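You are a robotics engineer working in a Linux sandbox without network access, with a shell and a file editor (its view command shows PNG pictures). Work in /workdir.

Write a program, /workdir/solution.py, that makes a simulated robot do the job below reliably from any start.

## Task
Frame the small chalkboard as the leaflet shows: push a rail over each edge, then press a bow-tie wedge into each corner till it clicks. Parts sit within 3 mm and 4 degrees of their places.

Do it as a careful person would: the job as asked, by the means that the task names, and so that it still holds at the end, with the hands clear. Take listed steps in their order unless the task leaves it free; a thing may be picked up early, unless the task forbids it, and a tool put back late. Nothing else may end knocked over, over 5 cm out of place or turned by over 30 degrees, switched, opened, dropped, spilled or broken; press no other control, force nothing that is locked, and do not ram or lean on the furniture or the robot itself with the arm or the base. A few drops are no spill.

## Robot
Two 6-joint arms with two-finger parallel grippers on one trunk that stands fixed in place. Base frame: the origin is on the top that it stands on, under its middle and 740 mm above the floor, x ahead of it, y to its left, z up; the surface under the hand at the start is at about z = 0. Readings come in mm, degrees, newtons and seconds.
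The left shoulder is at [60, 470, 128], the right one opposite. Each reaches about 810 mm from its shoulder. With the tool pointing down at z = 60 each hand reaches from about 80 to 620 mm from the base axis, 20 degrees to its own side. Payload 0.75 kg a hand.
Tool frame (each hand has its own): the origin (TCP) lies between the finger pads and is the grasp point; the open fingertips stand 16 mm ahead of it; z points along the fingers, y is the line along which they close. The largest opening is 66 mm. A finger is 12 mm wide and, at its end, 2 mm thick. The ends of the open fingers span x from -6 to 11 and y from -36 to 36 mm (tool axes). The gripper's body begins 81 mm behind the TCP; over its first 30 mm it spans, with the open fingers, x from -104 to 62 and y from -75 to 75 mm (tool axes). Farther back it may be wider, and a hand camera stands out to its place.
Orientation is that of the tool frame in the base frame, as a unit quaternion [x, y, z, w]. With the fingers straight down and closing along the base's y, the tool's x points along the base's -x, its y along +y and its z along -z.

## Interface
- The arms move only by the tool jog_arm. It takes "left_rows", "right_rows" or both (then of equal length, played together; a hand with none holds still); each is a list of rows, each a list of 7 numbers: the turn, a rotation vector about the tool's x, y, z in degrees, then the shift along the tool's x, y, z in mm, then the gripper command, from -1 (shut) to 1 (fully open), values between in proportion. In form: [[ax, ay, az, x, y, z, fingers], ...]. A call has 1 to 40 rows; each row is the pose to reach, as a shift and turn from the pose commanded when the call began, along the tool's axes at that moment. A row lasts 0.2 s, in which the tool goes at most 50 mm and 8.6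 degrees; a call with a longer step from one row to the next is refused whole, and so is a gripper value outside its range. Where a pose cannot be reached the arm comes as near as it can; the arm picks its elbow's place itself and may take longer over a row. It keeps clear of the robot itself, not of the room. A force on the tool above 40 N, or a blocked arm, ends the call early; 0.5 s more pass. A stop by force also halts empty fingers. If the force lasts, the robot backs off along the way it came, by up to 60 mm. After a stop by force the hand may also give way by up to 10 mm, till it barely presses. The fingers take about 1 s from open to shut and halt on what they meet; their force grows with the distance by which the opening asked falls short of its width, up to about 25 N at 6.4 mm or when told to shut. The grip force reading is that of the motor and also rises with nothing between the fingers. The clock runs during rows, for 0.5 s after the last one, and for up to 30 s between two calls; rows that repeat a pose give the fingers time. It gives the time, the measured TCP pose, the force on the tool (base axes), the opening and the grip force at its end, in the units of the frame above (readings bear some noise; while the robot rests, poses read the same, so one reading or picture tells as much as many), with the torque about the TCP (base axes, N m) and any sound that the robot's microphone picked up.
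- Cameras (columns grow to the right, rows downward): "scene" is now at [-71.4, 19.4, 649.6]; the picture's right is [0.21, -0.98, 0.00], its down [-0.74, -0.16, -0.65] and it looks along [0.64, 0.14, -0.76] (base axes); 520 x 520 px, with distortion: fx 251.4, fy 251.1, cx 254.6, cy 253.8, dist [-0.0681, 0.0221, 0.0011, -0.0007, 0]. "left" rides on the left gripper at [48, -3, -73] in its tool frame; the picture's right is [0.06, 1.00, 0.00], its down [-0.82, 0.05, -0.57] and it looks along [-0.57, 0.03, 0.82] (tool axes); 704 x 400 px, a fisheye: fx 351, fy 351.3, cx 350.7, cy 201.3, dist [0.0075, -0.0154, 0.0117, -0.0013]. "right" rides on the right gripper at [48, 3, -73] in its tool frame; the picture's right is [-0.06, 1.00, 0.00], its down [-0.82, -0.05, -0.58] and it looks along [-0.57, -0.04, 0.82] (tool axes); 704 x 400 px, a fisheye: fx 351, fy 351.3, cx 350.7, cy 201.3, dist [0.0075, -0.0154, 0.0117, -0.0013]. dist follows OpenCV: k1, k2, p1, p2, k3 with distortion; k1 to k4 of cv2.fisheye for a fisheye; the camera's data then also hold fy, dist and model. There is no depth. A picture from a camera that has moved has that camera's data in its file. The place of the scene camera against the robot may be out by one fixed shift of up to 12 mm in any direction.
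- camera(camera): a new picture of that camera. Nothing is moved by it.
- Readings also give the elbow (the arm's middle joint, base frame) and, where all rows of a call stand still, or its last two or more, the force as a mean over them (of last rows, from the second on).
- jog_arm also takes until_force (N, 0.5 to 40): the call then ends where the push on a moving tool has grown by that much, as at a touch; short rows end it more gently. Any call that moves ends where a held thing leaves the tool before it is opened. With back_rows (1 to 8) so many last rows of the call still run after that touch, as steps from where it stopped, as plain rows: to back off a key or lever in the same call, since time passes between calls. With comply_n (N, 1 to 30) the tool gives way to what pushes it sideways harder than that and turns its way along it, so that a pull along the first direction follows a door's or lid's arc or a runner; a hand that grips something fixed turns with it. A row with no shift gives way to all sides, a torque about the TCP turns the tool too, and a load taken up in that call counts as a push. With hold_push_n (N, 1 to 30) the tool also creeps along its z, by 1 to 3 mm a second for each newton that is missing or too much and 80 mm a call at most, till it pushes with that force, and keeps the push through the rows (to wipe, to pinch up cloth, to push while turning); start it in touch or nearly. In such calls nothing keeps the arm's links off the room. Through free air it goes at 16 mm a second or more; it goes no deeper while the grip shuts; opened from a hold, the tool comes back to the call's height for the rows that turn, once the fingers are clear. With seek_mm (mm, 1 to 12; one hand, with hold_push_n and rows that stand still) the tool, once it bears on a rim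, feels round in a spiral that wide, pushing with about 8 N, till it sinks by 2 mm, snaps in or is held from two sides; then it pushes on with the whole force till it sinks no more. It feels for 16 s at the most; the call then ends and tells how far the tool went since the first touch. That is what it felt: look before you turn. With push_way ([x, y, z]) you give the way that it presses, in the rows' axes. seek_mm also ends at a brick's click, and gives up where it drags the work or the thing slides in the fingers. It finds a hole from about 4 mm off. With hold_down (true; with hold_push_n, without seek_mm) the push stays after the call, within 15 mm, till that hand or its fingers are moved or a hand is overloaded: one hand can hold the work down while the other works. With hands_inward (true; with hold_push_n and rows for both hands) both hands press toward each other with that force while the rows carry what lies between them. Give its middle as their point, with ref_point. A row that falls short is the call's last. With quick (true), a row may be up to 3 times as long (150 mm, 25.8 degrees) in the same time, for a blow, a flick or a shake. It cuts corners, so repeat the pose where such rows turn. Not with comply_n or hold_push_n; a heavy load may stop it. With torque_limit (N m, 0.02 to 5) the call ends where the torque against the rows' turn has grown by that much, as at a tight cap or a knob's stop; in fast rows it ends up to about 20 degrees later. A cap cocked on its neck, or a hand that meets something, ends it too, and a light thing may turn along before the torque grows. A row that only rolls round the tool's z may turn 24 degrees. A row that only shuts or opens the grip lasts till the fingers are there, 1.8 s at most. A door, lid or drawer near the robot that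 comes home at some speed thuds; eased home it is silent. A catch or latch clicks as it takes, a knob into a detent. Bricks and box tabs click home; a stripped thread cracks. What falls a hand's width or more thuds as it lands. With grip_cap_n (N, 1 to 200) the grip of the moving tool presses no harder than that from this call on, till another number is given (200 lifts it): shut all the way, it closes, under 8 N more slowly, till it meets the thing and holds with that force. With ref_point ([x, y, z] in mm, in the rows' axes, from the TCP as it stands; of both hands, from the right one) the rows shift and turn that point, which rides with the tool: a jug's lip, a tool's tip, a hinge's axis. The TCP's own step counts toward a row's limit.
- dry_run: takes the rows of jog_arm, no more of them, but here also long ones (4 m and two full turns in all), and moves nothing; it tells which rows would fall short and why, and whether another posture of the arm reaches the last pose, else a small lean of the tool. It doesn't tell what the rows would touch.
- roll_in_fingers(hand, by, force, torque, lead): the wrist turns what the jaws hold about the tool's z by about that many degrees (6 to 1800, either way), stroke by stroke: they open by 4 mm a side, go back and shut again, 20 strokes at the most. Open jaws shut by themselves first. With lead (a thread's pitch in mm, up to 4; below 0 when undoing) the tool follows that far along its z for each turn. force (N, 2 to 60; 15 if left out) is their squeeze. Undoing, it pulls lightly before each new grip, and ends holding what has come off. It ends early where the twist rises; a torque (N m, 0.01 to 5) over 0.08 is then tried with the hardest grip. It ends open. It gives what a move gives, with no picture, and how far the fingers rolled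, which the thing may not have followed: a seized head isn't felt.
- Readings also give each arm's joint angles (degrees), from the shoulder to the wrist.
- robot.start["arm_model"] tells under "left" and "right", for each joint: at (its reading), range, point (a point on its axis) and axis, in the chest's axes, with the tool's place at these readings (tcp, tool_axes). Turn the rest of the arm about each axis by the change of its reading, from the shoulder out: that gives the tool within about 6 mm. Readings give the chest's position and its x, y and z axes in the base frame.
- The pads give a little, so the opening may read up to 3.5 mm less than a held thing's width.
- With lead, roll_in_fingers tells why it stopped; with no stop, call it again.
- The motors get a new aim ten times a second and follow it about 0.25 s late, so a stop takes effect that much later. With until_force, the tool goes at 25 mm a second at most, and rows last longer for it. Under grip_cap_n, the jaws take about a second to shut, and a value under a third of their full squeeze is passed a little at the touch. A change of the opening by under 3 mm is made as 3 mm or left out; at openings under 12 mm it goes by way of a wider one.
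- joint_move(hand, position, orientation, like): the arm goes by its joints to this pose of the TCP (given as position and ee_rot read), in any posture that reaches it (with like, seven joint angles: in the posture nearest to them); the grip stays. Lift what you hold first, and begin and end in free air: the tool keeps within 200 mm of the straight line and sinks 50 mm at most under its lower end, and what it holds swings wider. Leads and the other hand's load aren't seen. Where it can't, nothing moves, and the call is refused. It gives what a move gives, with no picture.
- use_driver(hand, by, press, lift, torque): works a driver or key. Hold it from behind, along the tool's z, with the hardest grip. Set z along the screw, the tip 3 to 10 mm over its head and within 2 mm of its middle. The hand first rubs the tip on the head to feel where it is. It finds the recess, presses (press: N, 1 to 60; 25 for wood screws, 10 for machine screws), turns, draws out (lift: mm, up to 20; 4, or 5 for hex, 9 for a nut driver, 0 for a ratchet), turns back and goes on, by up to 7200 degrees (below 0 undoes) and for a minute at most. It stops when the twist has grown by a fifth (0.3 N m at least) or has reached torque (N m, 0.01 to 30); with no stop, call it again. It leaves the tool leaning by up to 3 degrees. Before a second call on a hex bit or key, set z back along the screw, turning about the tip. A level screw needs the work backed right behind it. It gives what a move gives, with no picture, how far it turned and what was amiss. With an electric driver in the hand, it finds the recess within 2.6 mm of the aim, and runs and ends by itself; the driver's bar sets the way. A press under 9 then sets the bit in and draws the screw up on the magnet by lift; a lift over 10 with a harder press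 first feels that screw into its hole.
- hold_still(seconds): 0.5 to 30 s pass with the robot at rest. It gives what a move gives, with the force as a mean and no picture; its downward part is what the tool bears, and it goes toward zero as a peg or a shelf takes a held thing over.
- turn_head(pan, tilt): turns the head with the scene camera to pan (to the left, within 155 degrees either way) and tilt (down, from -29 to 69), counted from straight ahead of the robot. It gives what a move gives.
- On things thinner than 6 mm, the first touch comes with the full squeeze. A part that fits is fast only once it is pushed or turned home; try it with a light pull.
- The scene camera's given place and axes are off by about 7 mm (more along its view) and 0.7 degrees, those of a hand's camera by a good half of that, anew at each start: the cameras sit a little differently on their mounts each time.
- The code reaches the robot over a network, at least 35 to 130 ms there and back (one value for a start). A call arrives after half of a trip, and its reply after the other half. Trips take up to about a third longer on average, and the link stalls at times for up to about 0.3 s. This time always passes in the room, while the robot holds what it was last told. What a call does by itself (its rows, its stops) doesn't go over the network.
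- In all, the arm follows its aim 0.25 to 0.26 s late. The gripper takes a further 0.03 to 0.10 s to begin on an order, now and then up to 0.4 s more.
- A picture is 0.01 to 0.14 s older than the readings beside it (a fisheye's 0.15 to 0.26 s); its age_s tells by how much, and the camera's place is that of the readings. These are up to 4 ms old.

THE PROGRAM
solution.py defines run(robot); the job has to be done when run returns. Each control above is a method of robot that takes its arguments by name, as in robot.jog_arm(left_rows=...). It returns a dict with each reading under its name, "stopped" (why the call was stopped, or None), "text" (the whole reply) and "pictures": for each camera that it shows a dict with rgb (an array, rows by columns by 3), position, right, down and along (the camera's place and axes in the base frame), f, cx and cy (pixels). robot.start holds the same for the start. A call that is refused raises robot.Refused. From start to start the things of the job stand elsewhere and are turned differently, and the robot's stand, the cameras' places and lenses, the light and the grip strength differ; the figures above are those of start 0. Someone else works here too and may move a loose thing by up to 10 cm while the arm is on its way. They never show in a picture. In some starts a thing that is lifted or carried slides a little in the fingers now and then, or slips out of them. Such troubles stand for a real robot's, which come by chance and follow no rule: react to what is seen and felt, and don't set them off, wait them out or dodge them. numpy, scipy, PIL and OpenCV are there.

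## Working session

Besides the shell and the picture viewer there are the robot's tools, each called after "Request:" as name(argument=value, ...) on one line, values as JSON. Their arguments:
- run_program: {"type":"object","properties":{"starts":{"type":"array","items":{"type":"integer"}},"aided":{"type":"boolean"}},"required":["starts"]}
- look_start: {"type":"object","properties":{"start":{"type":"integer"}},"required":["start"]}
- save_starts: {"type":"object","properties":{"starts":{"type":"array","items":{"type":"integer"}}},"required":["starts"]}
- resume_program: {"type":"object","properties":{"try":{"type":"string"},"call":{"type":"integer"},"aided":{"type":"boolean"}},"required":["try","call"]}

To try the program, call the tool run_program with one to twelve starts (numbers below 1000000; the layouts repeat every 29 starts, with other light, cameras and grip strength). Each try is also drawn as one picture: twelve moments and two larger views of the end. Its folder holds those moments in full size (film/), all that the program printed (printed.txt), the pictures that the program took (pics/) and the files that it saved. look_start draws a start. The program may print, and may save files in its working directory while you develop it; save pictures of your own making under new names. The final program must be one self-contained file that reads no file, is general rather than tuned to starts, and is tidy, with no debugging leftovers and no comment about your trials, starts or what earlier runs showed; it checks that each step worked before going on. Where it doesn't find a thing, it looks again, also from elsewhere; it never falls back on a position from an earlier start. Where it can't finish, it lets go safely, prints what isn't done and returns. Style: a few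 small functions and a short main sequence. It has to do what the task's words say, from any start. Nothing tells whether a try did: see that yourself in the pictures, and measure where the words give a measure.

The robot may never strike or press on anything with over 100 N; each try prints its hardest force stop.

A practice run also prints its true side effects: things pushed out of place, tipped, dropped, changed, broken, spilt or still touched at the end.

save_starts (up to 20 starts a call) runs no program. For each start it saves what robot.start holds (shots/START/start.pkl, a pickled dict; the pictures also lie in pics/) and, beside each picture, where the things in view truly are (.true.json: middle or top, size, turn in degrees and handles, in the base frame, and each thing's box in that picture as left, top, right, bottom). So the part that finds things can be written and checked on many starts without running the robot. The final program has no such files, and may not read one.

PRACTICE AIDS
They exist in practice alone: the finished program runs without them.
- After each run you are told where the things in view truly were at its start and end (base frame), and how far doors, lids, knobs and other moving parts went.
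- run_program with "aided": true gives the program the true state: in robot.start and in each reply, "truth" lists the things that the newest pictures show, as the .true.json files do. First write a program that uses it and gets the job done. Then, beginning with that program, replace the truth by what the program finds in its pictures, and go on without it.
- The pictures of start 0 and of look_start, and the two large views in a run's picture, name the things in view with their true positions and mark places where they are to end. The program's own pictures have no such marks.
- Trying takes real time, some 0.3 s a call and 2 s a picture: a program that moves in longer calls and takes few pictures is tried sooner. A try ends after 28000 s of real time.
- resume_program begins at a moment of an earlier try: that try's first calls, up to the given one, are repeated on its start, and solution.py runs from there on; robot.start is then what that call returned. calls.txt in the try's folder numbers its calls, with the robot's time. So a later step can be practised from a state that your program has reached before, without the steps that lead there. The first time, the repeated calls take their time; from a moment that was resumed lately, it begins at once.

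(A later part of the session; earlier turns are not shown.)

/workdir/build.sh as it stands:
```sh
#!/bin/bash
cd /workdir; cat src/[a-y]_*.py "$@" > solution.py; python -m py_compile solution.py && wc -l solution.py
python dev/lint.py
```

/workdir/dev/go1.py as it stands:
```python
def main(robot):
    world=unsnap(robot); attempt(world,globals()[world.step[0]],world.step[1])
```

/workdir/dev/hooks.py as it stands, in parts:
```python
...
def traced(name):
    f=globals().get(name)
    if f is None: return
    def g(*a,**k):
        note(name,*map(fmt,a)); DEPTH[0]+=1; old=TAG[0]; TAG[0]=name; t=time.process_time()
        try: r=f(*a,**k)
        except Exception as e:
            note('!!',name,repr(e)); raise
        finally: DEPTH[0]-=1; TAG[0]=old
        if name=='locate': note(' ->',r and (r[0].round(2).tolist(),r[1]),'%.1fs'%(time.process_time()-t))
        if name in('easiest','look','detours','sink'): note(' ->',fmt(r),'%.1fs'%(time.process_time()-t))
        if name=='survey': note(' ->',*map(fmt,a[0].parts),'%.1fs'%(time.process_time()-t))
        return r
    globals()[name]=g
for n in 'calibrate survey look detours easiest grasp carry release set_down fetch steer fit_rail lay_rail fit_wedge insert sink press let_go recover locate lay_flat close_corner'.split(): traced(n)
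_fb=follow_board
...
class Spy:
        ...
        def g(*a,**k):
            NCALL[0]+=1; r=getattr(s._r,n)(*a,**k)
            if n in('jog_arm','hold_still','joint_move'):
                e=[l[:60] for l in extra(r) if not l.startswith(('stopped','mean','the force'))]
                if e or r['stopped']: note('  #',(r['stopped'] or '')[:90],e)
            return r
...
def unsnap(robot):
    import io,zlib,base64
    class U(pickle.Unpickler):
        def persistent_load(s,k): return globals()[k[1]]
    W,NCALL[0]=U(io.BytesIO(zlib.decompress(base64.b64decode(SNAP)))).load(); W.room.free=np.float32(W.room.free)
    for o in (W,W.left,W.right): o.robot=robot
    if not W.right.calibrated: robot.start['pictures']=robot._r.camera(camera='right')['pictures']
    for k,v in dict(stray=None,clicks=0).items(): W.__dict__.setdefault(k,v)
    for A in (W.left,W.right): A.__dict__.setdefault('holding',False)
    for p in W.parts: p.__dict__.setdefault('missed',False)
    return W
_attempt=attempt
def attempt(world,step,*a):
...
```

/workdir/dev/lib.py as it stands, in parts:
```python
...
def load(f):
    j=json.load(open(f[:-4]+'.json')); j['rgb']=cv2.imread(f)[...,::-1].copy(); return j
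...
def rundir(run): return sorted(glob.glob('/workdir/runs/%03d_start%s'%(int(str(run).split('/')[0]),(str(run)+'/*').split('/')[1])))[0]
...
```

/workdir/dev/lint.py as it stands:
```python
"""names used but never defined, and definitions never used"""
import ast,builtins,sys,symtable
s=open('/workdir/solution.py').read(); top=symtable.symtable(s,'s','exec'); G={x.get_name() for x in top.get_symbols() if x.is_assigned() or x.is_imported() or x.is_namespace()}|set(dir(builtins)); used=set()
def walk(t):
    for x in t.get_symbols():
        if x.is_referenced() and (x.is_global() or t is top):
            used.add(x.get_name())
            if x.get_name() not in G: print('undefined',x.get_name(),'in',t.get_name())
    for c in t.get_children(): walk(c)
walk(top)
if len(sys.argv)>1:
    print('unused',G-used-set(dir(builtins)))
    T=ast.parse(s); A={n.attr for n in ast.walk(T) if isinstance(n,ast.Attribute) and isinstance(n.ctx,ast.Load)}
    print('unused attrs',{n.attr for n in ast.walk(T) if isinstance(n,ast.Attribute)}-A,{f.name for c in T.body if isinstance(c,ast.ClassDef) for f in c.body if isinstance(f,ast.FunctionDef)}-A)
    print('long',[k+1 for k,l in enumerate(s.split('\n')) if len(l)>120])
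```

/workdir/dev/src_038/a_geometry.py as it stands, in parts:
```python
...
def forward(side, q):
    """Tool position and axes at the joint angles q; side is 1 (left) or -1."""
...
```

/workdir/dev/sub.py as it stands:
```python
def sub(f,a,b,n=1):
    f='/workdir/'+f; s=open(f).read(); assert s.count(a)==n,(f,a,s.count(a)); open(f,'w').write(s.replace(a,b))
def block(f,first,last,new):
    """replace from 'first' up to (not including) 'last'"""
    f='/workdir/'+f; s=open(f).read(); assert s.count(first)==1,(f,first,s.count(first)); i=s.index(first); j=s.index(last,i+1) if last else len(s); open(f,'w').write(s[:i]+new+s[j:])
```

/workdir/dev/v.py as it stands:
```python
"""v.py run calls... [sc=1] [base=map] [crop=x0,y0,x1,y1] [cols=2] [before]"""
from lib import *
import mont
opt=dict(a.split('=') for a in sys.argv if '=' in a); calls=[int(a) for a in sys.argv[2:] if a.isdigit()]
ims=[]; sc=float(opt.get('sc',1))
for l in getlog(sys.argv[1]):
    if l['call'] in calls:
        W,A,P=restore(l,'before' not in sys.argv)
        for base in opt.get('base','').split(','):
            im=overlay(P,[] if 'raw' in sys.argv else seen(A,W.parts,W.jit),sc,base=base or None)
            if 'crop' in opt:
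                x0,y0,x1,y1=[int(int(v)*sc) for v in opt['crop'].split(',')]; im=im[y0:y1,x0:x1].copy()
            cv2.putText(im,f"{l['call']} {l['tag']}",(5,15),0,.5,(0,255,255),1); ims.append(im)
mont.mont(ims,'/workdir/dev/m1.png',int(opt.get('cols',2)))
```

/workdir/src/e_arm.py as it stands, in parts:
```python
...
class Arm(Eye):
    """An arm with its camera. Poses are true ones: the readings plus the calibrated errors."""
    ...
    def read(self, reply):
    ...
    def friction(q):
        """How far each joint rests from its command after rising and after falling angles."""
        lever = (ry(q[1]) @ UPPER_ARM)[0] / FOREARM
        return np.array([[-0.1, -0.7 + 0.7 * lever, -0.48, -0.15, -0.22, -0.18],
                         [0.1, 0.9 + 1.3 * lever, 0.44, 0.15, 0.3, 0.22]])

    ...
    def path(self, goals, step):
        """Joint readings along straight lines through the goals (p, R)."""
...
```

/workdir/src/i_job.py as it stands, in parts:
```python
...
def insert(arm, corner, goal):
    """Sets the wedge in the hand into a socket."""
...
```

```bash
cd /workdir && python - <<'EOF'
import sys; sys.path.insert(0,'/workdir/dev')
from sub import *
sub('dev/hooks.py',"    globals()[name]=g\n","    g.__name__=name; globals()[name]=g\n")
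sub('dev/hooks.py',"    for p in W.parts: p.__dict__.setdefault('missed',False)\n","    for p in W.parts: p.__dict__.setdefault('missed',False)\n    if W.step[0]=='g': W.step=('fit_wedge' if len(W.rails)==4 else 'fit_rail',W.step[1])\n")
EOF
./build.sh dev/hooks.py dev/snap.py dev/go1.py >/dev/null; cd dev; python v.py 39/0 593 617 712 650 653 657 sc=3 crop=230,40,500,250 cols=3
```

```text
(no output)
```

View /workdir/dev/m1.png

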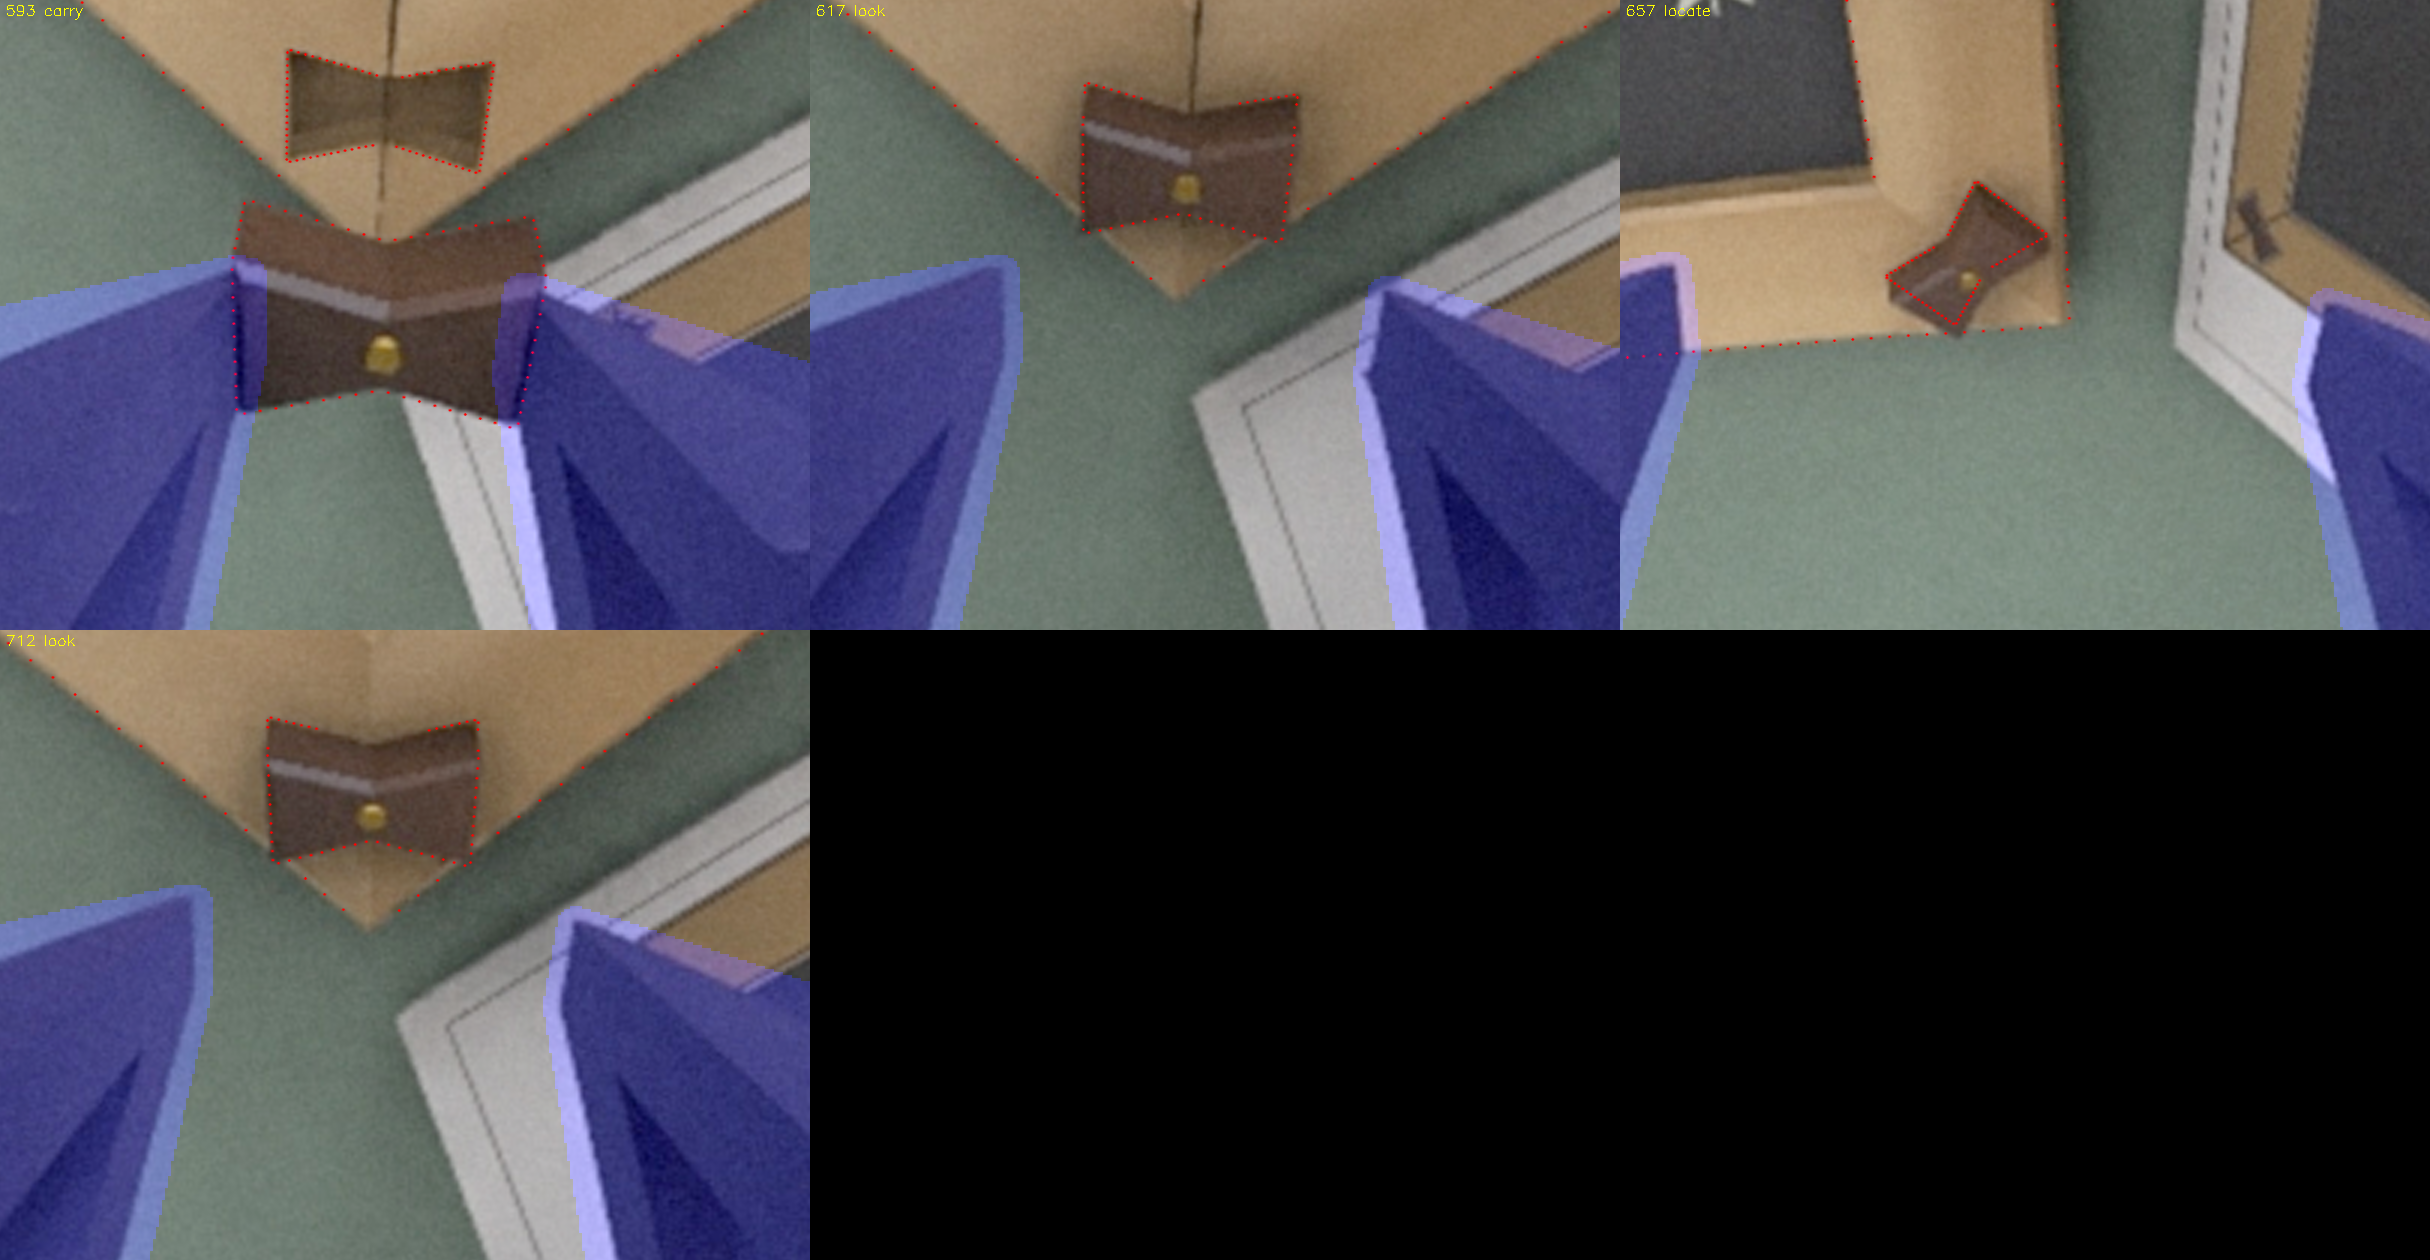

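Request:
resume_program(try="039_start0", call=424)

```text
start 0: the program ran to its end; ended at 868 s after 60 calls; force stops 0; side effects: none; picture: runs/041_start0/film.png
truly, at the start (base frame, mm): grooved frame rail middle [298.0, 423.0, 11.0], turned 96.0 degrees; grooved frame rail middle [296.0, -28.0, 11.0], turned 172.0 degrees; grooved frame rail middle [292.0, -134.0, 11.0], turned 3.0 degrees; grooved frame rail middle [245.0, 272.0, 11.0], turned -3.0 degrees; bow-tie wedge middle [491.0, 461.0, 7.0], turned 8.0 degrees; bow-tie wedge middle [444.0, 324.0, 7.0], turned 124.0 degrees; bow-tie wedge middle [229.0, -227.0, 7.0], turned -60.0 degrees; bow-tie wedge middle [399.0, -242.0, 7.0], turned -50.0 degrees; small lettered chalkboard middle [360.0, 125.0, 8.0], turned -90.0 degrees; frame leaflet middle [605.0, 202.0, 133.0], turned -93.0 degrees; pumpkin rib middle [300.0, -349.0, 67.0], turned 90.0 degrees; pumpkin rib middle [365.0, -349.0, 67.0], turned 90.0 degrees; pumpkin rib middle [430.0, -349.0, 67.0], turned 90.0 degrees; lantern roof middle [285.0, 672.0, 34.0], turned -88.0 degrees
truly, at the end (base frame, mm): grooved frame rail middle [359.0, 218.0, 11.0], turned -180.0 degrees; grooved frame rail middle [268.0, 125.0, 11.0], turned -90.0 degrees; grooved frame rail middle [361.0, 33.0, 11.0], turned 0.0 degrees; grooved frame rail middle [453.0, 125.0, 11.0], turned 90.0 degrees; bow-tie wedge middle [271.0, 35.0, 20.0], turned -90.0 degrees; bow-tie wedge middle [451.0, 35.0, 20.0], turned -180.0 degrees; bow-tie wedge middle [229.0, -227.0, 7.0], turned -60.0 degrees; bow-tie wedge middle [399.0, -242.0, 7.0], turned -50.0 degrees; small lettered chalkboard middle [360.0, 126.0, 8.0], turned -90.0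 degrees; pumpkin rib middle [300.0, -349.0, 67.0], turned 90.0 degrees; frame leaflet middle [605.0, 202.0, 133.0], turned -93.0 degrees; pumpkin rib middle [365.0, -349.0, 67.0], turned 90.0 degrees; pumpkin rib middle [430.0, -349.0, 67.0], turned 90.0 degrees; slotted oak stand middle [365.0, -535.0, 64.0], turned -90.0 degrees; pumpkin leaflet middle [619.0, -535.0, 133.0], turned -90.0 degrees
cpu 2.100359479 calls 484 pics 5
```

```bash
cd /workdir && cat > dev/t36.py <<'EOF'
"""presses"""
import glob,re,sys
for r in sys.argv[1:]:
  for f in sorted(glob.glob('/workdir/runs/%03d_*/trace.txt'%int(r))):
    T=open(f).read().split('\n'); on=False
    for i,l in enumerate(T):
        w=l.split()
        if len(w)>1 and w[1]=='press': on=l.split('W')[1]
        if on and len(w)>2 and w[2]=='bow':
            S=re.findall(r'\[([^\]]*)\] F(-?\d+)',l); c=[s for s in S if int(s[1])>=7]
            print(f[15:-10].replace('_start','/'),w[0],on.split()[0:2],'first',c[0] if c else '','last',*S[-2:],w[-1]); on=False
EOF
python dev/t36.py 38 39 41; cat > dev/t37.py <<'EOF'
from lib import *
S=pickle.load(open(rundir(sys.argv[1])+'/snd.pkl','rb'))
for s in S:
    if int(sys.argv[2])<=s['call']<=int(sys.argv[3]):
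        print(s['call'],s['by'][:7].ljust(7),'dq',(s['q']-s['q0'])[:5],'lag',(s['q']-s['aims'][-1])[:5],'z %.1f'%forward(1,s['q'])[0][2],'F',s['F'])
print(Arm.friction(s['q']),s['q'])
EOF
cd dev; python t37.py 41 444 484
```

```text
38/1 341 ['[277.04', '38.29'] first ('-0.2 0.3 26.5', '9') last ('0.4 -0.9 26.4', '21') ('0.7 -1.0 26.0', '27') 16
38/1 430 ['[', '456.79'] first ('0.8 -0.2 26.1', '10') last ('1.2 -0.9 26.0', '17') ('1.8 -1.1 25.2', '21') 15
38/1 524 ['[454.41', '221.32'] first ('-0.6 -0.1 26.4', '8') last ('0.4 -0.9 26.2', '19') ('0.7 -0.5 25.0', '25') 15
38/1 615 ['[', '276.68'] first ('-0.5 -0.3 26.7', '10') last ('-0.4 -0.3 26.6', '11') ('-0.4 -0.5 25.8', '14') 10
38/5 352 ['[266.19', '90.79'] first ('0.7 -0.3 26.7', '8') last ('0.8 -0.3 26.6', '9') ('1.0 -0.4 26.1', '11') 10
38/5 404 ['[', '445.78'] first ('-1.4 1.0 26.0', '8') last ('-1.4 1.0 26.0', '8') ('-1.3 0.7 25.3', '12') 7
38/5 493 ['[444.13', '273.77'] first ('0.4 -0.4 25.8', '7') last ('0.4 -0.4 25.4', '12') ('0.7 -0.6 24.8', '12') 11
38/5 670 ['[', '263.83'] first ('0.1 0.9 26.2', '11') last ('0.2 0.7 26.1', '13') ('0.3 0.2 25.3', '16') 12
38/7 304 ['[270.33', '40.32'] first ('0.5 -0.2 26.2', '7') last ('0.5 -0.4 26.1', '10') ('1.0 -1.0 25.4', '12') 10
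38/7 382 ['[452.08', '38.38'] first ('0.2 -0.3 26.4', '7') last ('0.3 -0.3 26.2', '9') ('0.5 -0.6 25.4', '9') 9
38/7 543 ['[453.85', '218.66'] first ('0.9 -0.8 26.2', '7') last ('1.8 -1.4 25.8', '19') ('2.4 -1.4 24.9', '20') 14
38/7 660 ['[', '274.72'] first ('-0.3 -0.9 26.2', '9') last ('-0.0 -1.1 25.9', '18') ('0.0 -1.1 25.1', '20') 14
38/9 497 ['[171.51', '33.57'] first ('0.9 -0.9 31.5', '8') last ('1.2 -1.9 26.6', '12') ('1.3 -2.0 25.8', '14') 11
38/9 601 ['[351.29', '33.82'] first ('-0.3 -0.8 26.7', '9') last ('0.0 -1.8 26.2', '21') ('0.4 -2.0 25.2', '22') 16
38/9 673 ['[354.39', '213.87'] first ('-0.6 0.6 26.2', '8') last ('-0.2 0.6 26.2', '12') ('0.1 0.4 25.2', '12') 12
38/9 971 ['[', '175.51'] first ('0.4 0.5 26.2', '8') last ('0.5 0.1 25.9', '16') ('0.6 0.1 25.1', '17') 14
39/0 422 ['[276.82', '33.74'] first ('1.5 0.1 26.8', '8') last ('1.7 -0.8 26.5', '20') ('1.7 -0.6 25.5', '27') 15
39/0 643 ['[455.34', '38.35'] first ('1.4 -2.0 28.7', '25') last ('2.1 -3.0 28.6', '39') ('2.5 -2.8 28.5', '5') 24
39/0 739 ['[458.23', '35.75'] first ('1.5 -1.8 28.7', '17') last ('1.8 -3.1 28.3', '31') ('2.2 -3.1 28.3', '6') 23
39/0 940 ['[454.88', '32.4'] first ('0.1 -0.3 25.8', '8') last ('0.4 -0.5 25.6', '11') ('0.1 -0.9 24.9', '13') 11
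39/0 1100 ['[465.92', '211.59'] first ('0.7 -1.0 25.9', '9') last ('0.7 -1.1 25.8', '8') ('1.2 -1.2 24.8', '12') 11
39/0 1186 ['[', '285.45'] first ('0.6 -1.0 26.1', '8') last ('0.7 -1.0 26.0', '11') ('0.7 -1.1 25.0', '14') 11
39/2 318 ['[174.56', '38.45'] first ('0.1 -0.2 26.6', '7') last ('0.5 -0.9 26.5', '18') ('0.3 -1.0 25.9', '21') 15
39/2 377 ['[354.04', '37.89'] first ('0.3 -0.2 27.1', '7') last ('0.6 -1.0 26.8', '16') ('1.0 -1.2 25.9', '22') 15
39/2 469 ['[357.56', '217.51'] first ('0.8 -0.3 27.4', '7') last ('1.1 -0.6 27.0', '16') ('1.4 -0.9 26.3', '19') 14
39/2 571 ['[', '175.96'] first ('-0.2 0.5 27.1', '7') last ('-0.2 0.5 27.1', '7') ('-0.3 0.2 26.2', '7') 10
39/3 517 ['[219.15', '82.51'] first ('0.4 -0.1 26.5', '10') last ('0.9 -1.4 26.0', '20') ('0.7 -1.1 25.5', '22') 14
39/3 583 ['[', '399.49'] first ('0.3 -0.1 26.0', '9') last ('0.4 -0.4 25.8', '14') ('0.5 -0.8 24.9', '16') 11
39/3 644 ['[398.91', '263.92'] first ('0.5 -0.1 25.9', '9') last ('0.5 -0.2 25.7', '11') ('0.7 -0.2 25.0', '14') 11
39/3 717 ['[', '218.52'] first ('0.0 0.2 26.1', '7') last ('0.0 0.2 26.1', '7') ('0.1 0.1 25.4', '9') 11
39/4 474 ['[274.42', '37.96'] first ('-0.2 0.5 26.4', '9') last ('0.2 0.1 26.1', '16') ('0.2 -0.1 25.3', '18') 15
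39/4 568 ['[', '455.75'] first ('-0.5 0.8 26.6', '10') last ('0.8 -0.5 26.0', '22') ('0.7 -0.8 25.3', '23') 17
39/4 823 ['[460.33', '211.83'] first ('0.9 0.0 27.0', '9') last ('1.8 -0.2 26.9', '21') ('2.2 -0.2 25.9', '18') 14
39/4 918 ['[', '281.67'] first ('0.7 0.3 26.7', '10') last ('1.0 0.1 26.1', '19') ('1.2 -0.1 25.5', '21') 14
39/8 328 ['[267.92', '30.01'] first ('-0.9 0.6 26.2', '7') last ('-0.4 -0.1 25.8', '12') ('-0.6 -0.1 24.7', '13') 11
39/8 417 ['[447.78', '28.48'] first ('0.8 -0.4 26.8', '11') last ('1.1 -0.5 26.8', '8') ('1.6 -1.3 25.8', '16') 9
39/8 500 ['[448.55', '208.19'] first ('-0.4 0.9 28.0', '8') last ('-0.1 0.8 27.9', '8') ('-0.0 0.5 26.7', '11') 9
39/8 615 ['[', '268.76'] first ('0.1 0.0 27.1', '9') last ('1.0 -0.3 26.6', '19') ('1.0 -0.5 25.9', '20') 13
41/0 482 ['[456.69', '36.6'] first ('1.1 -0.7 25.7', '11') last ('1.1 -0.7 25.7', '11') ('1.2 -1.1 24.7', '6') 9
445 move    dq [ 0.05  3.28  1.82 -0.12 -5.07] lag [-0.    0.81  0.21  0.18 -0.13] z 55.6 F [ 0.8 -0.2 -1.3]
446 line_up dq [-0.07  0.05 -0.09  0.02 -0.23] lag [-0.07  0.92  0.03  0.22  0.09] z 55.8 F [-1.9  0.4 -0.9]
447 line_up dq [ 0.03 -0.1   0.05 -0.17  0.01] lag [-0.04  0.82  0.07  0.05  0.27] z 56.6 F [-4.   4.7 -0.5]
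448 line_up dq [-0.01  0.09 -0.43  0.17 -0.13] lag [-0.05  0.91 -0.36  0.13  0.34] z 58.2 F [-0.3  0.1  0.7]
449 line_up dq [-0.04 -0.    0.12 -0.04  0.03] lag [-0.08  0.91 -0.24  0.09  0.18] z 57.5 F [-2.4  2.8 -1.8]
450 line_up dq [-0.01  0.03  0.04  0.08 -0.12] lag [-0.09  0.95 -0.21  0.07 -0.02] z 57.0 F [ 0.6 -0.8 -0.4]
451 line_up dq [ 0.04  0.   -0.02  0.    0.29] lag [-0.05  0.95 -0.23  0.08  0.12] z 56.9 F [ 1.9 -2.2  0.7]
452 bow     dq [-0.04  0.11 -0.06  0.03  0.2 ] lag [-0.09  0.01 -0.29  0.11  0.32] z 56.0 F [-4.4  5.8  0. ]
453 line_up dq [ 0.01 -0.05  0.22 -0.07 -0.54] lag [-0.08 -0.04 -0.07  0.03 -0.06] z 55.6 F [-4.9  5.  -0.4]
454 bow     dq [-0.02  0.11 -0.19  0.06  0.19] lag [-0.1  -0.13 -0.26  0.09  0.13] z 55.4 F [-2.4  2.8  1.2]
455 bow     dq [ 0.02 -0.05  0.18 -0.06 -0.23] lag [-0.08 -0.38 -0.08  0.03 -0.11] z 55.1 F [-0.1 -0.2  1.9]
456 line_up dq [-0.06  0.57 -0.26  0.23  0.36] lag [-0.14  0.18 -0.34  0.26  0.14] z 50.5 F [-5.6  6.2  0. ]
457 bow     dq [ 0.01 -0.01  0.07 -0.   -0.06] lag [-0.13 -0.02 -0.28  0.26  0.08] z 50.2 F [-0.4  1.2  1. ]
458 bow     dq [ 0.01  0.03  0.06 -0.11 -0.03] lag [-0.12 -0.19 -0.22  0.15  0.05] z 49.6 F [-1.8  2.8  1.4]
459 bow     dq [ 0.    0.05  0.14 -0.05 -0.3 ] lag [-0.12 -0.34 -0.07  0.1  -0.25] z 48.4 F [-1.   1.1  1.1]
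460 bow     dq [ 0.01  0.55 -0.32 -0.03  0.71] lag [-0.1   0.01 -0.4   0.07  0.45] z 44.2 F [-7.8  8.7 -0.4]
461 bow     dq [-0.    0.04 -0.08  0.    0.04] lag [-0.11 -0.15 -0.47  0.07  0.49] z 44.2 F [-4.2  5.4  4.5]
462 bow     dq [-0.01 -0.05  0.1   0.04 -0.21] lag [-0.11 -0.4  -0.37  0.11  0.28] z 44.2 F [-2.7  3.8  6.9]
463 stir    dq [ 0.05  0.52 -0.18  0.06 -0.25] lag [-0.07  0.12 -0.55  0.17  0.03] z 40.0 F [-4.3  5.2 -0.7]
464 ease    dq [-0.02  0.04 -0.07  0.    0.03] lag [-0.02  1.01 -0.09  0.    0.07] z 40.0 F [ 2.7 -2.9  1. ]
465 open_to dq [-0.01 -0.01  0.    0.05 -0.15] lag [-0.03  1.   -0.09  0.05 -0.07] z 40.2 F [ 2.  -3.6  0.9]
466 move    dq [-0.06 -2.18 -3.86  0.1   6.7 ] lag [-0.06  1.98 -0.38  0.1   0.02] z 81.2 F [ 7.7 -9.   1.6]
468 move    dq [ 0.09 -2.9   3.41 -0.4  -2.13] lag [-0.15  0.64 -0.67  0.05  0.6 ] z 92.4 F [ 2.6 -2.4  1.2]
469 open_to dq [-0.03 -0.09  0.23  0.05 -0.3 ] lag [-0.12  0.67 -0.18  0.08  0.07] z 92.1 F [ 4.9 -4.6  2.1]
471 open_to dq [-0.01  0.06 -0.12  0.15  0.11] lag [-0.13  0.73 -0.29  0.23  0.18] z 92.1 F [-0.9  0.5 -0.1]
472 move    dq [ 0.12  3.99 -1.44 -0.16 -2.22] lag [-0.01  0.73 -0.61  0.06  0.7 ] z 61.0 F [-6.8  6.3 -1.8]
473 line_up dq [ 0.06 -0.06  0.53 -0.13 -0.94] lag [ 0.06  0.77  0.16 -0.09 -0.18] z 59.1 F [-5.6  5.  -0.9]
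474 bow     dq [-0.07  0.08 -0.21  0.12 -0.2 ] lag [-0.   -0.02 -0.05  0.04 -0.38] z 59.6 F [ 2.5 -3.1  2.9]
475 bow     dq [-0.05  0.32 -0.04  0.06  0.08] lag [-0.05  0.01 -0.09  0.09 -0.3 ] z 56.4 F [0.7 0.1 1.5]
476 bow     dq [-0.01  0.53 -0.1  -0.03  0.5 ] lag [-0.06  0.24 -0.19  0.07  0.21] z 51.2 F [-7.3  8.2  0. ]
477 bow     dq [ 0.01 -0.02  0.16 -0.03 -0.66] lag [-0.05 -0.09 -0.03  0.04 -0.45] z 50.9 F [ 1.2 -1.8  1.7]
478 bow     dq [-0.06  0.56 -0.2   0.16  0.6 ] lag [-0.12  0.18 -0.23  0.2   0.15] z 45.8 F [-1.8  1.9  1.8]
479 bow     dq [ 0.02 -0.1   0.28 -0.06 -0.54] lag [-0.09 -0.23  0.05  0.13 -0.38] z 45.6 F [-4.1  4.2  1.7]
480 bow     dq [ 0.04  0.42 -0.78 -0.1   0.68] lag [-0.06 -0.11 -0.73  0.03  0.3 ] z 45.4 F [-6.7  9.2  3.9]
481 bow     dq [-0.01 -0.14  0.31  0.04 -0.34] lag [-0.07 -0.55 -0.42  0.07 -0.04] z 45.2 F [ 0.1 -1.3 11.3]
482 bow     dq [ 0.03  0.09  0.02 -0.01 -0.11] lag [-0.04 -0.75 -0.39  0.07 -0.15] z 44.2 F [-5.4  6.6  6.4]
483 ease    dq [ 0.06  0.01 -0.05 -0.17 -0.01] lag [ 0.06  0.99 -0.07 -0.17  0.03] z 44.4 F [-4.5  6.9 -1.7]
484 move    dq [-0.03 -2.3  -3.66  0.12  6.47] lag [-0.03  1.67  0.17  0.12 -0.35] z 85.7 F [ 7.3 -8.8  1.7]
[[-0.1  -0.1  -0.48 -0.15 -0.22 -0.18]
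 [ 0.1   2.02  0.44  0.15  0.3   0.22]] [49.74 46.29 45.61 -4.78 79.19  6.41]
```

```bash
cd /workdir && awk '($1>=108 && $1<=165) || ($1>=363 && $1<=420) || ($1>=610 && $1<=730)' runs/039_start4/trace.txt | grep -vE "board|survey|easiest|SNAP|-> True|lined|look" | sed 's/  */ /g' | cut -c1-250; awk '($1>=318 && $1<=330)' runs/039_start3/trace.txt | sed 's/  */ /g' | cut -c1-250
```

```text
109 measure True [0.9 0.99] R[364.6 16.58 0.02] jit 0.13 0.06
109 steer R[364.6 16.58 0.02] 0 
110 . move True z 260.0 miss [-1.91 -0.89 -0.86] [ 0.57 0.34 -0.09] F [-0.8 -0.5 -0.4]
112 . move True z 80.4 miss [ 1.93 -1.29 3.49] [-0.25 -0.52 0.08] F [ 4.6 -6.6 1.8]
114 measure True [0.98 0.98] R[363.99 17.3 0.09] jit 0.13 0.09 [2.68 0.11 0.27] [ -0.38 -16.01 0.38]
114 grasp left [359.99 17.3 30.4 ] y-180l0s0 36
115 . move True z 50.4 miss [-0.68 0.19 3.7 ] [-0.18 0.14 -0.11] F [-4. 6.6 -2.6]
116 . move True z 30.4 miss [ 2.66 -1.21 2.34] [-0.1 -0.42 0.08] F [ 2.6 -1.5 2.9]
117 . move True z 30.4 miss [ 1.86 -0.92 0.64] [-0.1 -0.41 -0.17] F [ 0.8 -2.6 2.3]
120 measure True [0.97 0.98] R[363.9 16.13 0.02] jit 0.16 0.03 [2.87 0.21 0.2 ] [ -0.67 -17.46 0.25]
121 . move True z 31.2 miss [-0.75 -2.74 0.39] [-0.08 -0.09 0.02] F [ 5. -9.2 -0.6]
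125 measure True [0.99 0.98] R[364.22 27.76 -0.31] jit 0.24 0.02 [2.9 0.32 0.27] [-0.44 -5.71 -0.05]
126 . move True z 33.8 miss [-0.46 -3.5 0.2 ] [-0.11 0. -0.06] F [ 5.5 -9.8 0.3]
130 measure True [0.99 1. ] R[364.92 28.19 -0.38] jit 0.13 0.01 [2.79 0.47 0.39] [ 0.23 -5.27 -0.11]
131 . move True z 35.8 miss [ 0.01 -2.97 0.22] [-0.24 -0.11 0.1 ] F [ 4.8 -9.8 -0.5]
135 measure True [0.97 0.96] R[364.77 28.33 -0.28] jit 0.14 0.03 [2.88 0.36 0.38] [ 0.09 -5.12 -0. ]
136 . move True z 37.7 miss [-0.44 -2.45 -0.25] [-0.24 -0.22 -0.04] F [ 6.3 -8.1 0.8]
140 measure False [0.36 0. ] R[364.4 28.79 -0.18] jit 0.07 0.03 [2.88 0.36 0.38] [-0.29 -4.68 0.1 ]
141 . move True z 39.4 miss [-0.8 -1.46 -0.4 ] [-0.22 0.01 -0.04] F [ 4.6 -8.3 1.3]
145 measure False [0.38 0. ] R[364.87 28.77 -0.3 ] jit 0.09 0.04 [2.88 0.36 0.38] [ 0.18 -4.69 -0.02]
146 . move True z 41.3 miss [-0.51 -1.11 -2.21] [ 0.22 0. -0.04] F [ 6.5 -9.4 0. ]
152 . move True z 95.1 miss [ 0.31 -1.44 -1.49] [ 0.16 0.05 -0.06] F [-2. 1.9 -1.9]
153 measure False [0.49 0. ] R[365.87 29.64 -0.3 ] jit 0.22 0.11 [2.88 0.36 0.38] [ 1.18 -3.81 -0.02]
153 measure False [0.74 0.2 ] R[346.37 17.64 -0.3 ] jit 0.13 0.09 [2.88 0.36 0.38] [-18.26 -15.91 -0.02]
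153 measure False [0.69 0.04] R[336.37 17.69 -0.3 ] jit 0.12 0.08 [2.88 0.36 0.38] [-28.26 -15.91 -0.02]
153 measure True [0.92 0.76] R[364.23 17.56 -0.46] jit 0.14 0.08 [ 2.24 -0.28 0.47] [ -0.01 -15.1 0.01]
153 -> False 0.4s
153 !! fit_rail Trouble('a rail did not go over its edge')
153 let_go right
153 let_go left
154 fit_rail 0
154 steer R[364.23 17.56 -0.46] 0 
156 . move True z 80.4 miss [-0.69 -0.35 -1.74] [ 0.49 -0.31 -0.11] F [ 4.8 -6.8 1.7]
158 measure False [0.48 0. ] R[364.23 17.56 -0.46] jit 0.22 0.05 [ 2.24 -0.28 0.47] [ -0.01 -15.1 0.01]
158 !! steer Trouble('a part is not where it was')
158 !! fit_rail Trouble('a part is not where it was')
158 let_go right
158 let_go left
159 fit_rail 0
159 lay_rail 0
161 -> B[365.12 124.66 -0.47] R[272.82 123.17 -90. ] R[315. -61. 0.] R[ 378. -121. 354.] R[444. 416. 165.] W[339. 509. 48.] W[279. 416. 36.] W[ 405. -229. 96.] W[ 174. -151. 48.] 2.4s
161 fetch R[ 378. -121. 354.] ([364.25 18.66 -0.47]) 0 (left right)
163 -> (right [-1.34 0. 24.9 ]y0l20s0 [364.25 18.66 -0.47]) 0.0s
363 measure True [0.98 0.95] R[368.21 217.02 178.46] jit 0.10 0.04 [ 0.55 -0.42 0.36] [ 1.51 0.27 -0.08] [ 1.88 -0.03 0.23] [-0.52 0.11 -0. ]
363 fit_wedge 270
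363 close_corner 270
368 gaps [-1.87 -1.47 0.08] [-0.42 -2.33 -0.16] [ 2.03 -0.79 0.25] [-1.11 1.21 -0.17] share 1.00
368 steer R[364.46 32.97 -1.47] -58 
370 . move True z 80.4 miss [ 1.3 -1.03 0.99] [ 0.18 -0.09 -0.1 ] F [ 0.1 -0.4 -0.6]
372 measure True [0.97 0.96] R[364.29 32.36 -1.55] jit 0.14 0.03 [ 0.19 -1.52 0.05] [ 1.16 -0.85 -0.13] [ 0.28 -1.11 -0.45] [-0.04 -0.38 0.05]
372 grasp left [310.31 33.82 30.4 ] y-2l0s0 36
373 . move True z 50.4 miss [ 1.59 -0.5 -0.65] [-0.11 -0.47 -0.16] F [-0.1 -1.5 0. ]
374 . move True z 30.4 miss [0.93 0.71 0.29] [ 0.1 -0.2 0.18] F [ 2.3 -2.1 2.1]
377 measure True [1. 1.] R[364.2 33.04 -1.96] jit 0.07 0.05 [ 0.3 -1.63 0.01] [ 1.05 -0.17 -0.55] [ 0.31 -1.03 -0.44] [-0.02 -0.38 0.03]
380 . nudge [ 0.02 -0.13 0.55] got [ 0.35 -0.37 0.33] 0.34 lead [ 0.19 -0.09 0.67] F [-0.6 0.6 -0.5]
381 measure True [1.01 0.99] R[364.51 32.73 -1.61] jit 0.14 0.10 [ 0.26 -1.67 -0.03] [ 1.37 -0.47 -0.2 ] [ 0.29 -1. -0.42] [-0.06 -0.38 0.01]
384 . move True z 80.9 miss [-0.44 2.47 -1.58] [ 0.39 -0.1 0.11] F [-0.2 0. -0.3]
385 measure True [0.96 0.86] R[364.5 32.72 -1.66] jit 0.14 0.03 [ 0.26 -1.54 -0.04] [ 1.36 -0.47 -0.25] [ 0.11 -1.7 -0.68] [-0.14 -0.54 0.13]
389 gaps [-1.96 -2.17 0.03] [-1.12 -0.95 0.07] [-0.6 -1.66 -0.1 ] [-1.81 0.7 -0. ] share 1.00
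389 steer R[272.17 127.2 -91.58] 58 
391 . move True z 80.4 miss [ 0.49 0.12 -0.14] [-0.02 -0.05 -0.26] F [-0.9 1.8 -2.2]
393 measure True [0.98 0.91] R[272.09 127.69 -91.5 ] jit 0.18 0.05 [-0.04 -2.45 0.09] [ 0.67 -0.14 -0.12] [ 0.81 -0.32 -0.31] [ 0.73 -0.21 -0.03]
393 grasp left [270.46 65.71 30.4 ] y-92l0s0 36
394 . move True z 50.4 miss [ 1.25 -1.32 3.02] [-0.1 -0.3 0.11] F [ 1.6 -3. 0.7]
395 . move True z 50.4 miss [ 0.15 -0.98 2.07] [-0.17 -0.05 0.19] F [ 1.1 -2.2 0.4]
396 . move True z 30.4 miss [-0.82 -0.16 -1.56] [-0.04 0.01 -0.14] F [ 0.3 -1.3 2.1]
399 measure True [0.98 0.96] R[271.54 127.73 -91.63] jit 0.19 0.02 [-0.06 -3. -0.03] [ 0.87 -0.05 -0.18] [ 0.86 -0.36 -0.31] [ 0.7 -0.24 -0.02]
402 . nudge [ 3.88 -0.11 0.03] got [3.12 0.06 0.24] -0.02 lead [-0.33 -0.12 0.08] F [-1.2 -0.4 0.3]
403 measure True [0.98 0.95] R[274.53 127.78 -91.75] jit 0.11 0.03 [-0.2 -0.01 -0.15] [ 0.84 0.04 -0.26] [ 0.86 -0.35 -0.31] [ 0.71 -0.25 -0.02]
406 . move True z 78.4 miss [ 0.53 -0.12 -1.9 ] [ 0.33 0.1 -0.13] F [ 3.3 -3.1 0.1]
407 measure True [0.98 0.86] R[274.85 127.31 -91.67] jit 0.07 0.01 [ 0.26 0.32 -0.07] [ 0.8 0. -0.12] [ 0.99 -0.45 -0.27] [ 0.69 -0.27 -0.02]
411 gaps [ 0.03 -0.73 -0.08] [-0.66 -0.92 0.22] [-0.63 -1.58 -0.09] [-0.4 -1.55 -0.05] share 1.00
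414 -> B[367.05 125.11 -1.63] R[274.87 126.71 -91.6 ] R[364.78 32.82 -1.52] R[459.38 123.44 88.26] R[368.63 217.42 178.35] W[345. 515. 48.] W[ 405. -229. 96.] W[285. 422. 36.] W[ 174. -151. 48.] 0.6s
414 fetch W[285. 422. 36.] ([274.61 36.95 -46.56] [274.61 36.95 133.44]) 16 (left)
416 -> (left [ 0. 4. 21.9]y90l0s0 [274.61 36.95 -46.56]) 0.0s
419 measure True [0.95 0.89] W[284.95 417.84 38.41] jit 0.03 0.00
419 grasp left [282.46 420.98 21.9 ] y128l0s0 28
420 . move True z 41.9 miss [ 1.08 -1.14 -1.7 ] [-0.31 0.1 0.2 ] F [ 2.4 -0.8 -1.2]
610 load [1.02 0.9 ] [-0.09 0.02 1.75 -0.01 -0.01 0.04] w 26.9
610 insert left 90 [461.03 210.71 133.37]
610 carry left [461.03 210.71 133.37] 22
612 load [0.93 0.6 ] [-0.02 0. 0.08 -0. -0.03 0. ] w 26.9
612 gaps [-0.87 1.44 0.39] [-1.33 0.26 -0.17] [ 0.18 -0.29 0.45] [-0.69 1.16 -0.67] share 1.00
613 . move True z 55.8 miss [-1.43 -0.81 -1.35] [-0.49 0.39 0.05] F [-2.8 2.3 -1.1]
613 sink left [ 9.19 -0. 22.19] [461.25 210.97 20.6 ] 1.30
638 . bow [0.3 -0.2 22.4] F6 s[0.7 0.6 22.2] F7 s[1.7 0.3 22.3] F6 [1.8 0.2 22.2] F9 s[1.8 0.4 22.2] F7 s[1.9 0.4 22.2] F8 [2.1 0.3 22.2] F10 s[2.1 0.4 22.4] F10 s[2.4 0.3 22.4] F10 [2.5 0.3 22.4] F8 s[2.8 0.1 22.2] F10 s[2.3 0.7 22.2] F10 n 20
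639 -> -1.57 0.1s
640 . move True z 90.9 miss [-0.46 -0.16 -3.63] [ 0.09 0.12 -0.3 ] F [ 1.8 -2.1 0. ]
640 carry left [461.25 210.97 133.31] 22
642 load [0.97 0.8 ] [-0.08 0.02 -0.03 -0.01 -0.56 0.04] w 26.9
642 gaps [-0.85 1.42 0.4 ] [-1.96 -0.27 0.5 ] [-2.52 -1.25 -0.07] [-2.25 -0.86 -0.82] share 0.96
643 . move True z 55.8 miss [ 0.86 -1.19 -0.32] [-0.16 -0.03 0.17] F [-0.6 0.2 -0.8]
643 sink left [ 9.07 0.02 22.2 ] [462.24 212.38 20.6 ] 1.30
679 . bow [0.5 0.4 22.5] F2 [0.7 0.6 22.4] F4 [0.7 0.6 22.5] F3 [0.8 0.6 22.5] F7 s[1.4 0.4 22.6] F9 s[2.0 0.2 22.5] F8 [2.1 0.2 22.4] F6 s[2.0 0.3 22.2] F9 s[2.6 -0.0 22.1] F8 [2.6 -0.0 22.1] F8 s[2.4 0.2 22.0] F10 s[2.7 -0.0 22.0] F11 n 19
680 -> -1.34 0.1s
681 . move True z 90.9 miss [-0.1 -0.33 -0.24] [ 0.08 -0.03 -0.08] F [ 1.7 -3.1 -0.2]
681 carry left [462.24 212.38 132.89] 22
683 load [0.95 0.7 ] [-0.17 -0.01 -0.17 0.06 -0.85 -0.12] w 26.9
683 gaps [-0.85 1.43 0.4 ] [-2.39 0.03 0.72] [-3.09 -1.95 -0.3 ] [-2.48 -0.61 -0.83] share 1.00
683 !! insert Trouble('the rails do not meet in a corner')
683 !! fit_wedge Trouble('the rails do not meet in a corner')
683 let_go right
683 let_go left
685 set_down left [ 175.64 -144.09 23.51] y-41l30s0
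686 . move True z 50.5 miss [ 1.34 1.08 -1.31] [ 0.23 -0.37 -0.15] F [ 0.7 -5.7 0.5]
687 . move True z 22.5 miss [ 1.27 2.08 -0.01] [ 0.28 -0.09 0.18] F [-0.8 3.7 3.4]
687 release left
691 recover 
691 locate right W[ 179.67 -144.22 49.13]
695 measure True [0.88 0. ] B[368.12 123.18 -1.52] jit 0.07 0.07
698 measure True [0.98 0. ] B[368.11 123.17 -1.52] jit 0.08 0.04
702 measure True [1. 0.] B[368.11 123.18 -1.52] jit 0.03 0.02
702 -> ([[0.72, -0.69, 0.08], [0.66, 0.64, -0.38], [0.21, 0.33, 0.92]], array([ 179.22, -142.07, -2.16])) 1.3s
702 lay_flat right W[ 179.74 -144.26 49.15] y-137l-12s19 [ 179.22 -142.07 -2.16]
707 grasp right [ 180.09 -149.93 19.33] y-47l0s12 28
708 . move True z 39.3 miss [-0.87 -0.31 1.15] [ 0.23 -0.12 0.22] F [-0.2 -1.8 -1.4]
709 . move True z 19.3 miss [ 1.39 -0.52 1.54] [ 0.27 -0.02 -0.1 ] F [0.6 0.9 3.5]
710 . move True z 19.3 miss [ 1.41 -0.63 0.75] [ 0.34 0.1 -0.34] F [-1. 0.7 8.9]
714 set_down right [196.76 20.71 22.85] y-30l20s0
715 . move True z 49.8 miss [ 1.45 -0.66 -0.15] [-0.03 -0.1 -0.4 ] F [-0.1 -3.8 -1.6]
716 . move True z 21.8 miss [ 0.87 -0.24 2.85] [ 0.06 -0.15 -0.35] F [ 0. -0.3 4.9]
716 release right
719 locate left W[196.93 19.27 60. ]
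723 measure True [0.97 0. ] B[368.16 123.17 -1.53] jit 0.03 0.01
726 measure True [0.91 0. ] B[368.14 123.15 -1.53] jit 0.18 0.10
730 measure True [0.99 0. ] B[368.15 123.15 -1.53] jit 0.12 0.07
730 -> ([[0.5, -0.85, -0.17], [0.86, 0.49, 0.1], [-0.0, -0.2, 0.98]], array([203.12, 15.41, -2.45])) 1.3s
730 fit_wedge 90
730 close_corner 90
318 measure True [0.89 0. ] B[310.82 173.01 0.19] jit 0.09 0.05
318 -> ([[0.97, 0.23, 0.04], [-0.23, 0.97, 0.09], [-0.02, -0.1, 0.99]], array([276.89, -22.79, -0.77])) 1.2s
318 fit_rail 90
318 lay_rail 90
318 survey 
321 board 0.61 [9. 6.] -0.2
321 -> B[310.82 173.01 0.19] R[218.1 172.41 -90.17] R[311.68 80.43 -0. ] R[276.89 -22.79 -13.23] R[327. 425. 177.] W[135.32 20.66 -0.17] W[167.13 -75.73 -0.24] W[327. 488. 60.] W[204. 545. 48.] 2.7s
321 fetch R[276.89 -22.79 -13.23] ([416.82 173.36 90.19]) 0 (left right)
321 easiest <28> R[276.89 -22.79 -13.23] 0
323 -> (left [ 4. 0. 22.9]y0l0s0 [416.82 173.36 90.19]) 0.0s
325 look left R[276.89 -22.79 -13.23]
326 measure False [0.28 0. ] R[276.89 -22.79 -13.23] jit 0.05 0.03
326 !! look Trouble('a part is not where it was')
326 !! fetch Trouble('a part is not where it was')
326 !! lay_rail Trouble('a part is not where it was')
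326 !! fit_rail Trouble('a part is not where it was')
326 let_go right
326 let_go left
327 fit_rail 90
327 lay_rail 90
327 survey 
329 board 0.61 [9. 6.] -0.2
329 -> B[310.82 173.01 0.19] R[218.1 172.41 -90.17] R[311.68 80.43 -0. ] R[309. -88. 348.] R[327. 425. 177.] W[135.32 20.66 -0.17] W[167.13 -75.73 -0.24] W[327. 488. 60.] W[204. 545. 48.] 2.7s
329 fetch R[309. -88. 348.] ([416.82 173.36 90.19]) 0 (left right)
329 easiest <28> R[309. -88. 348.] 0
```

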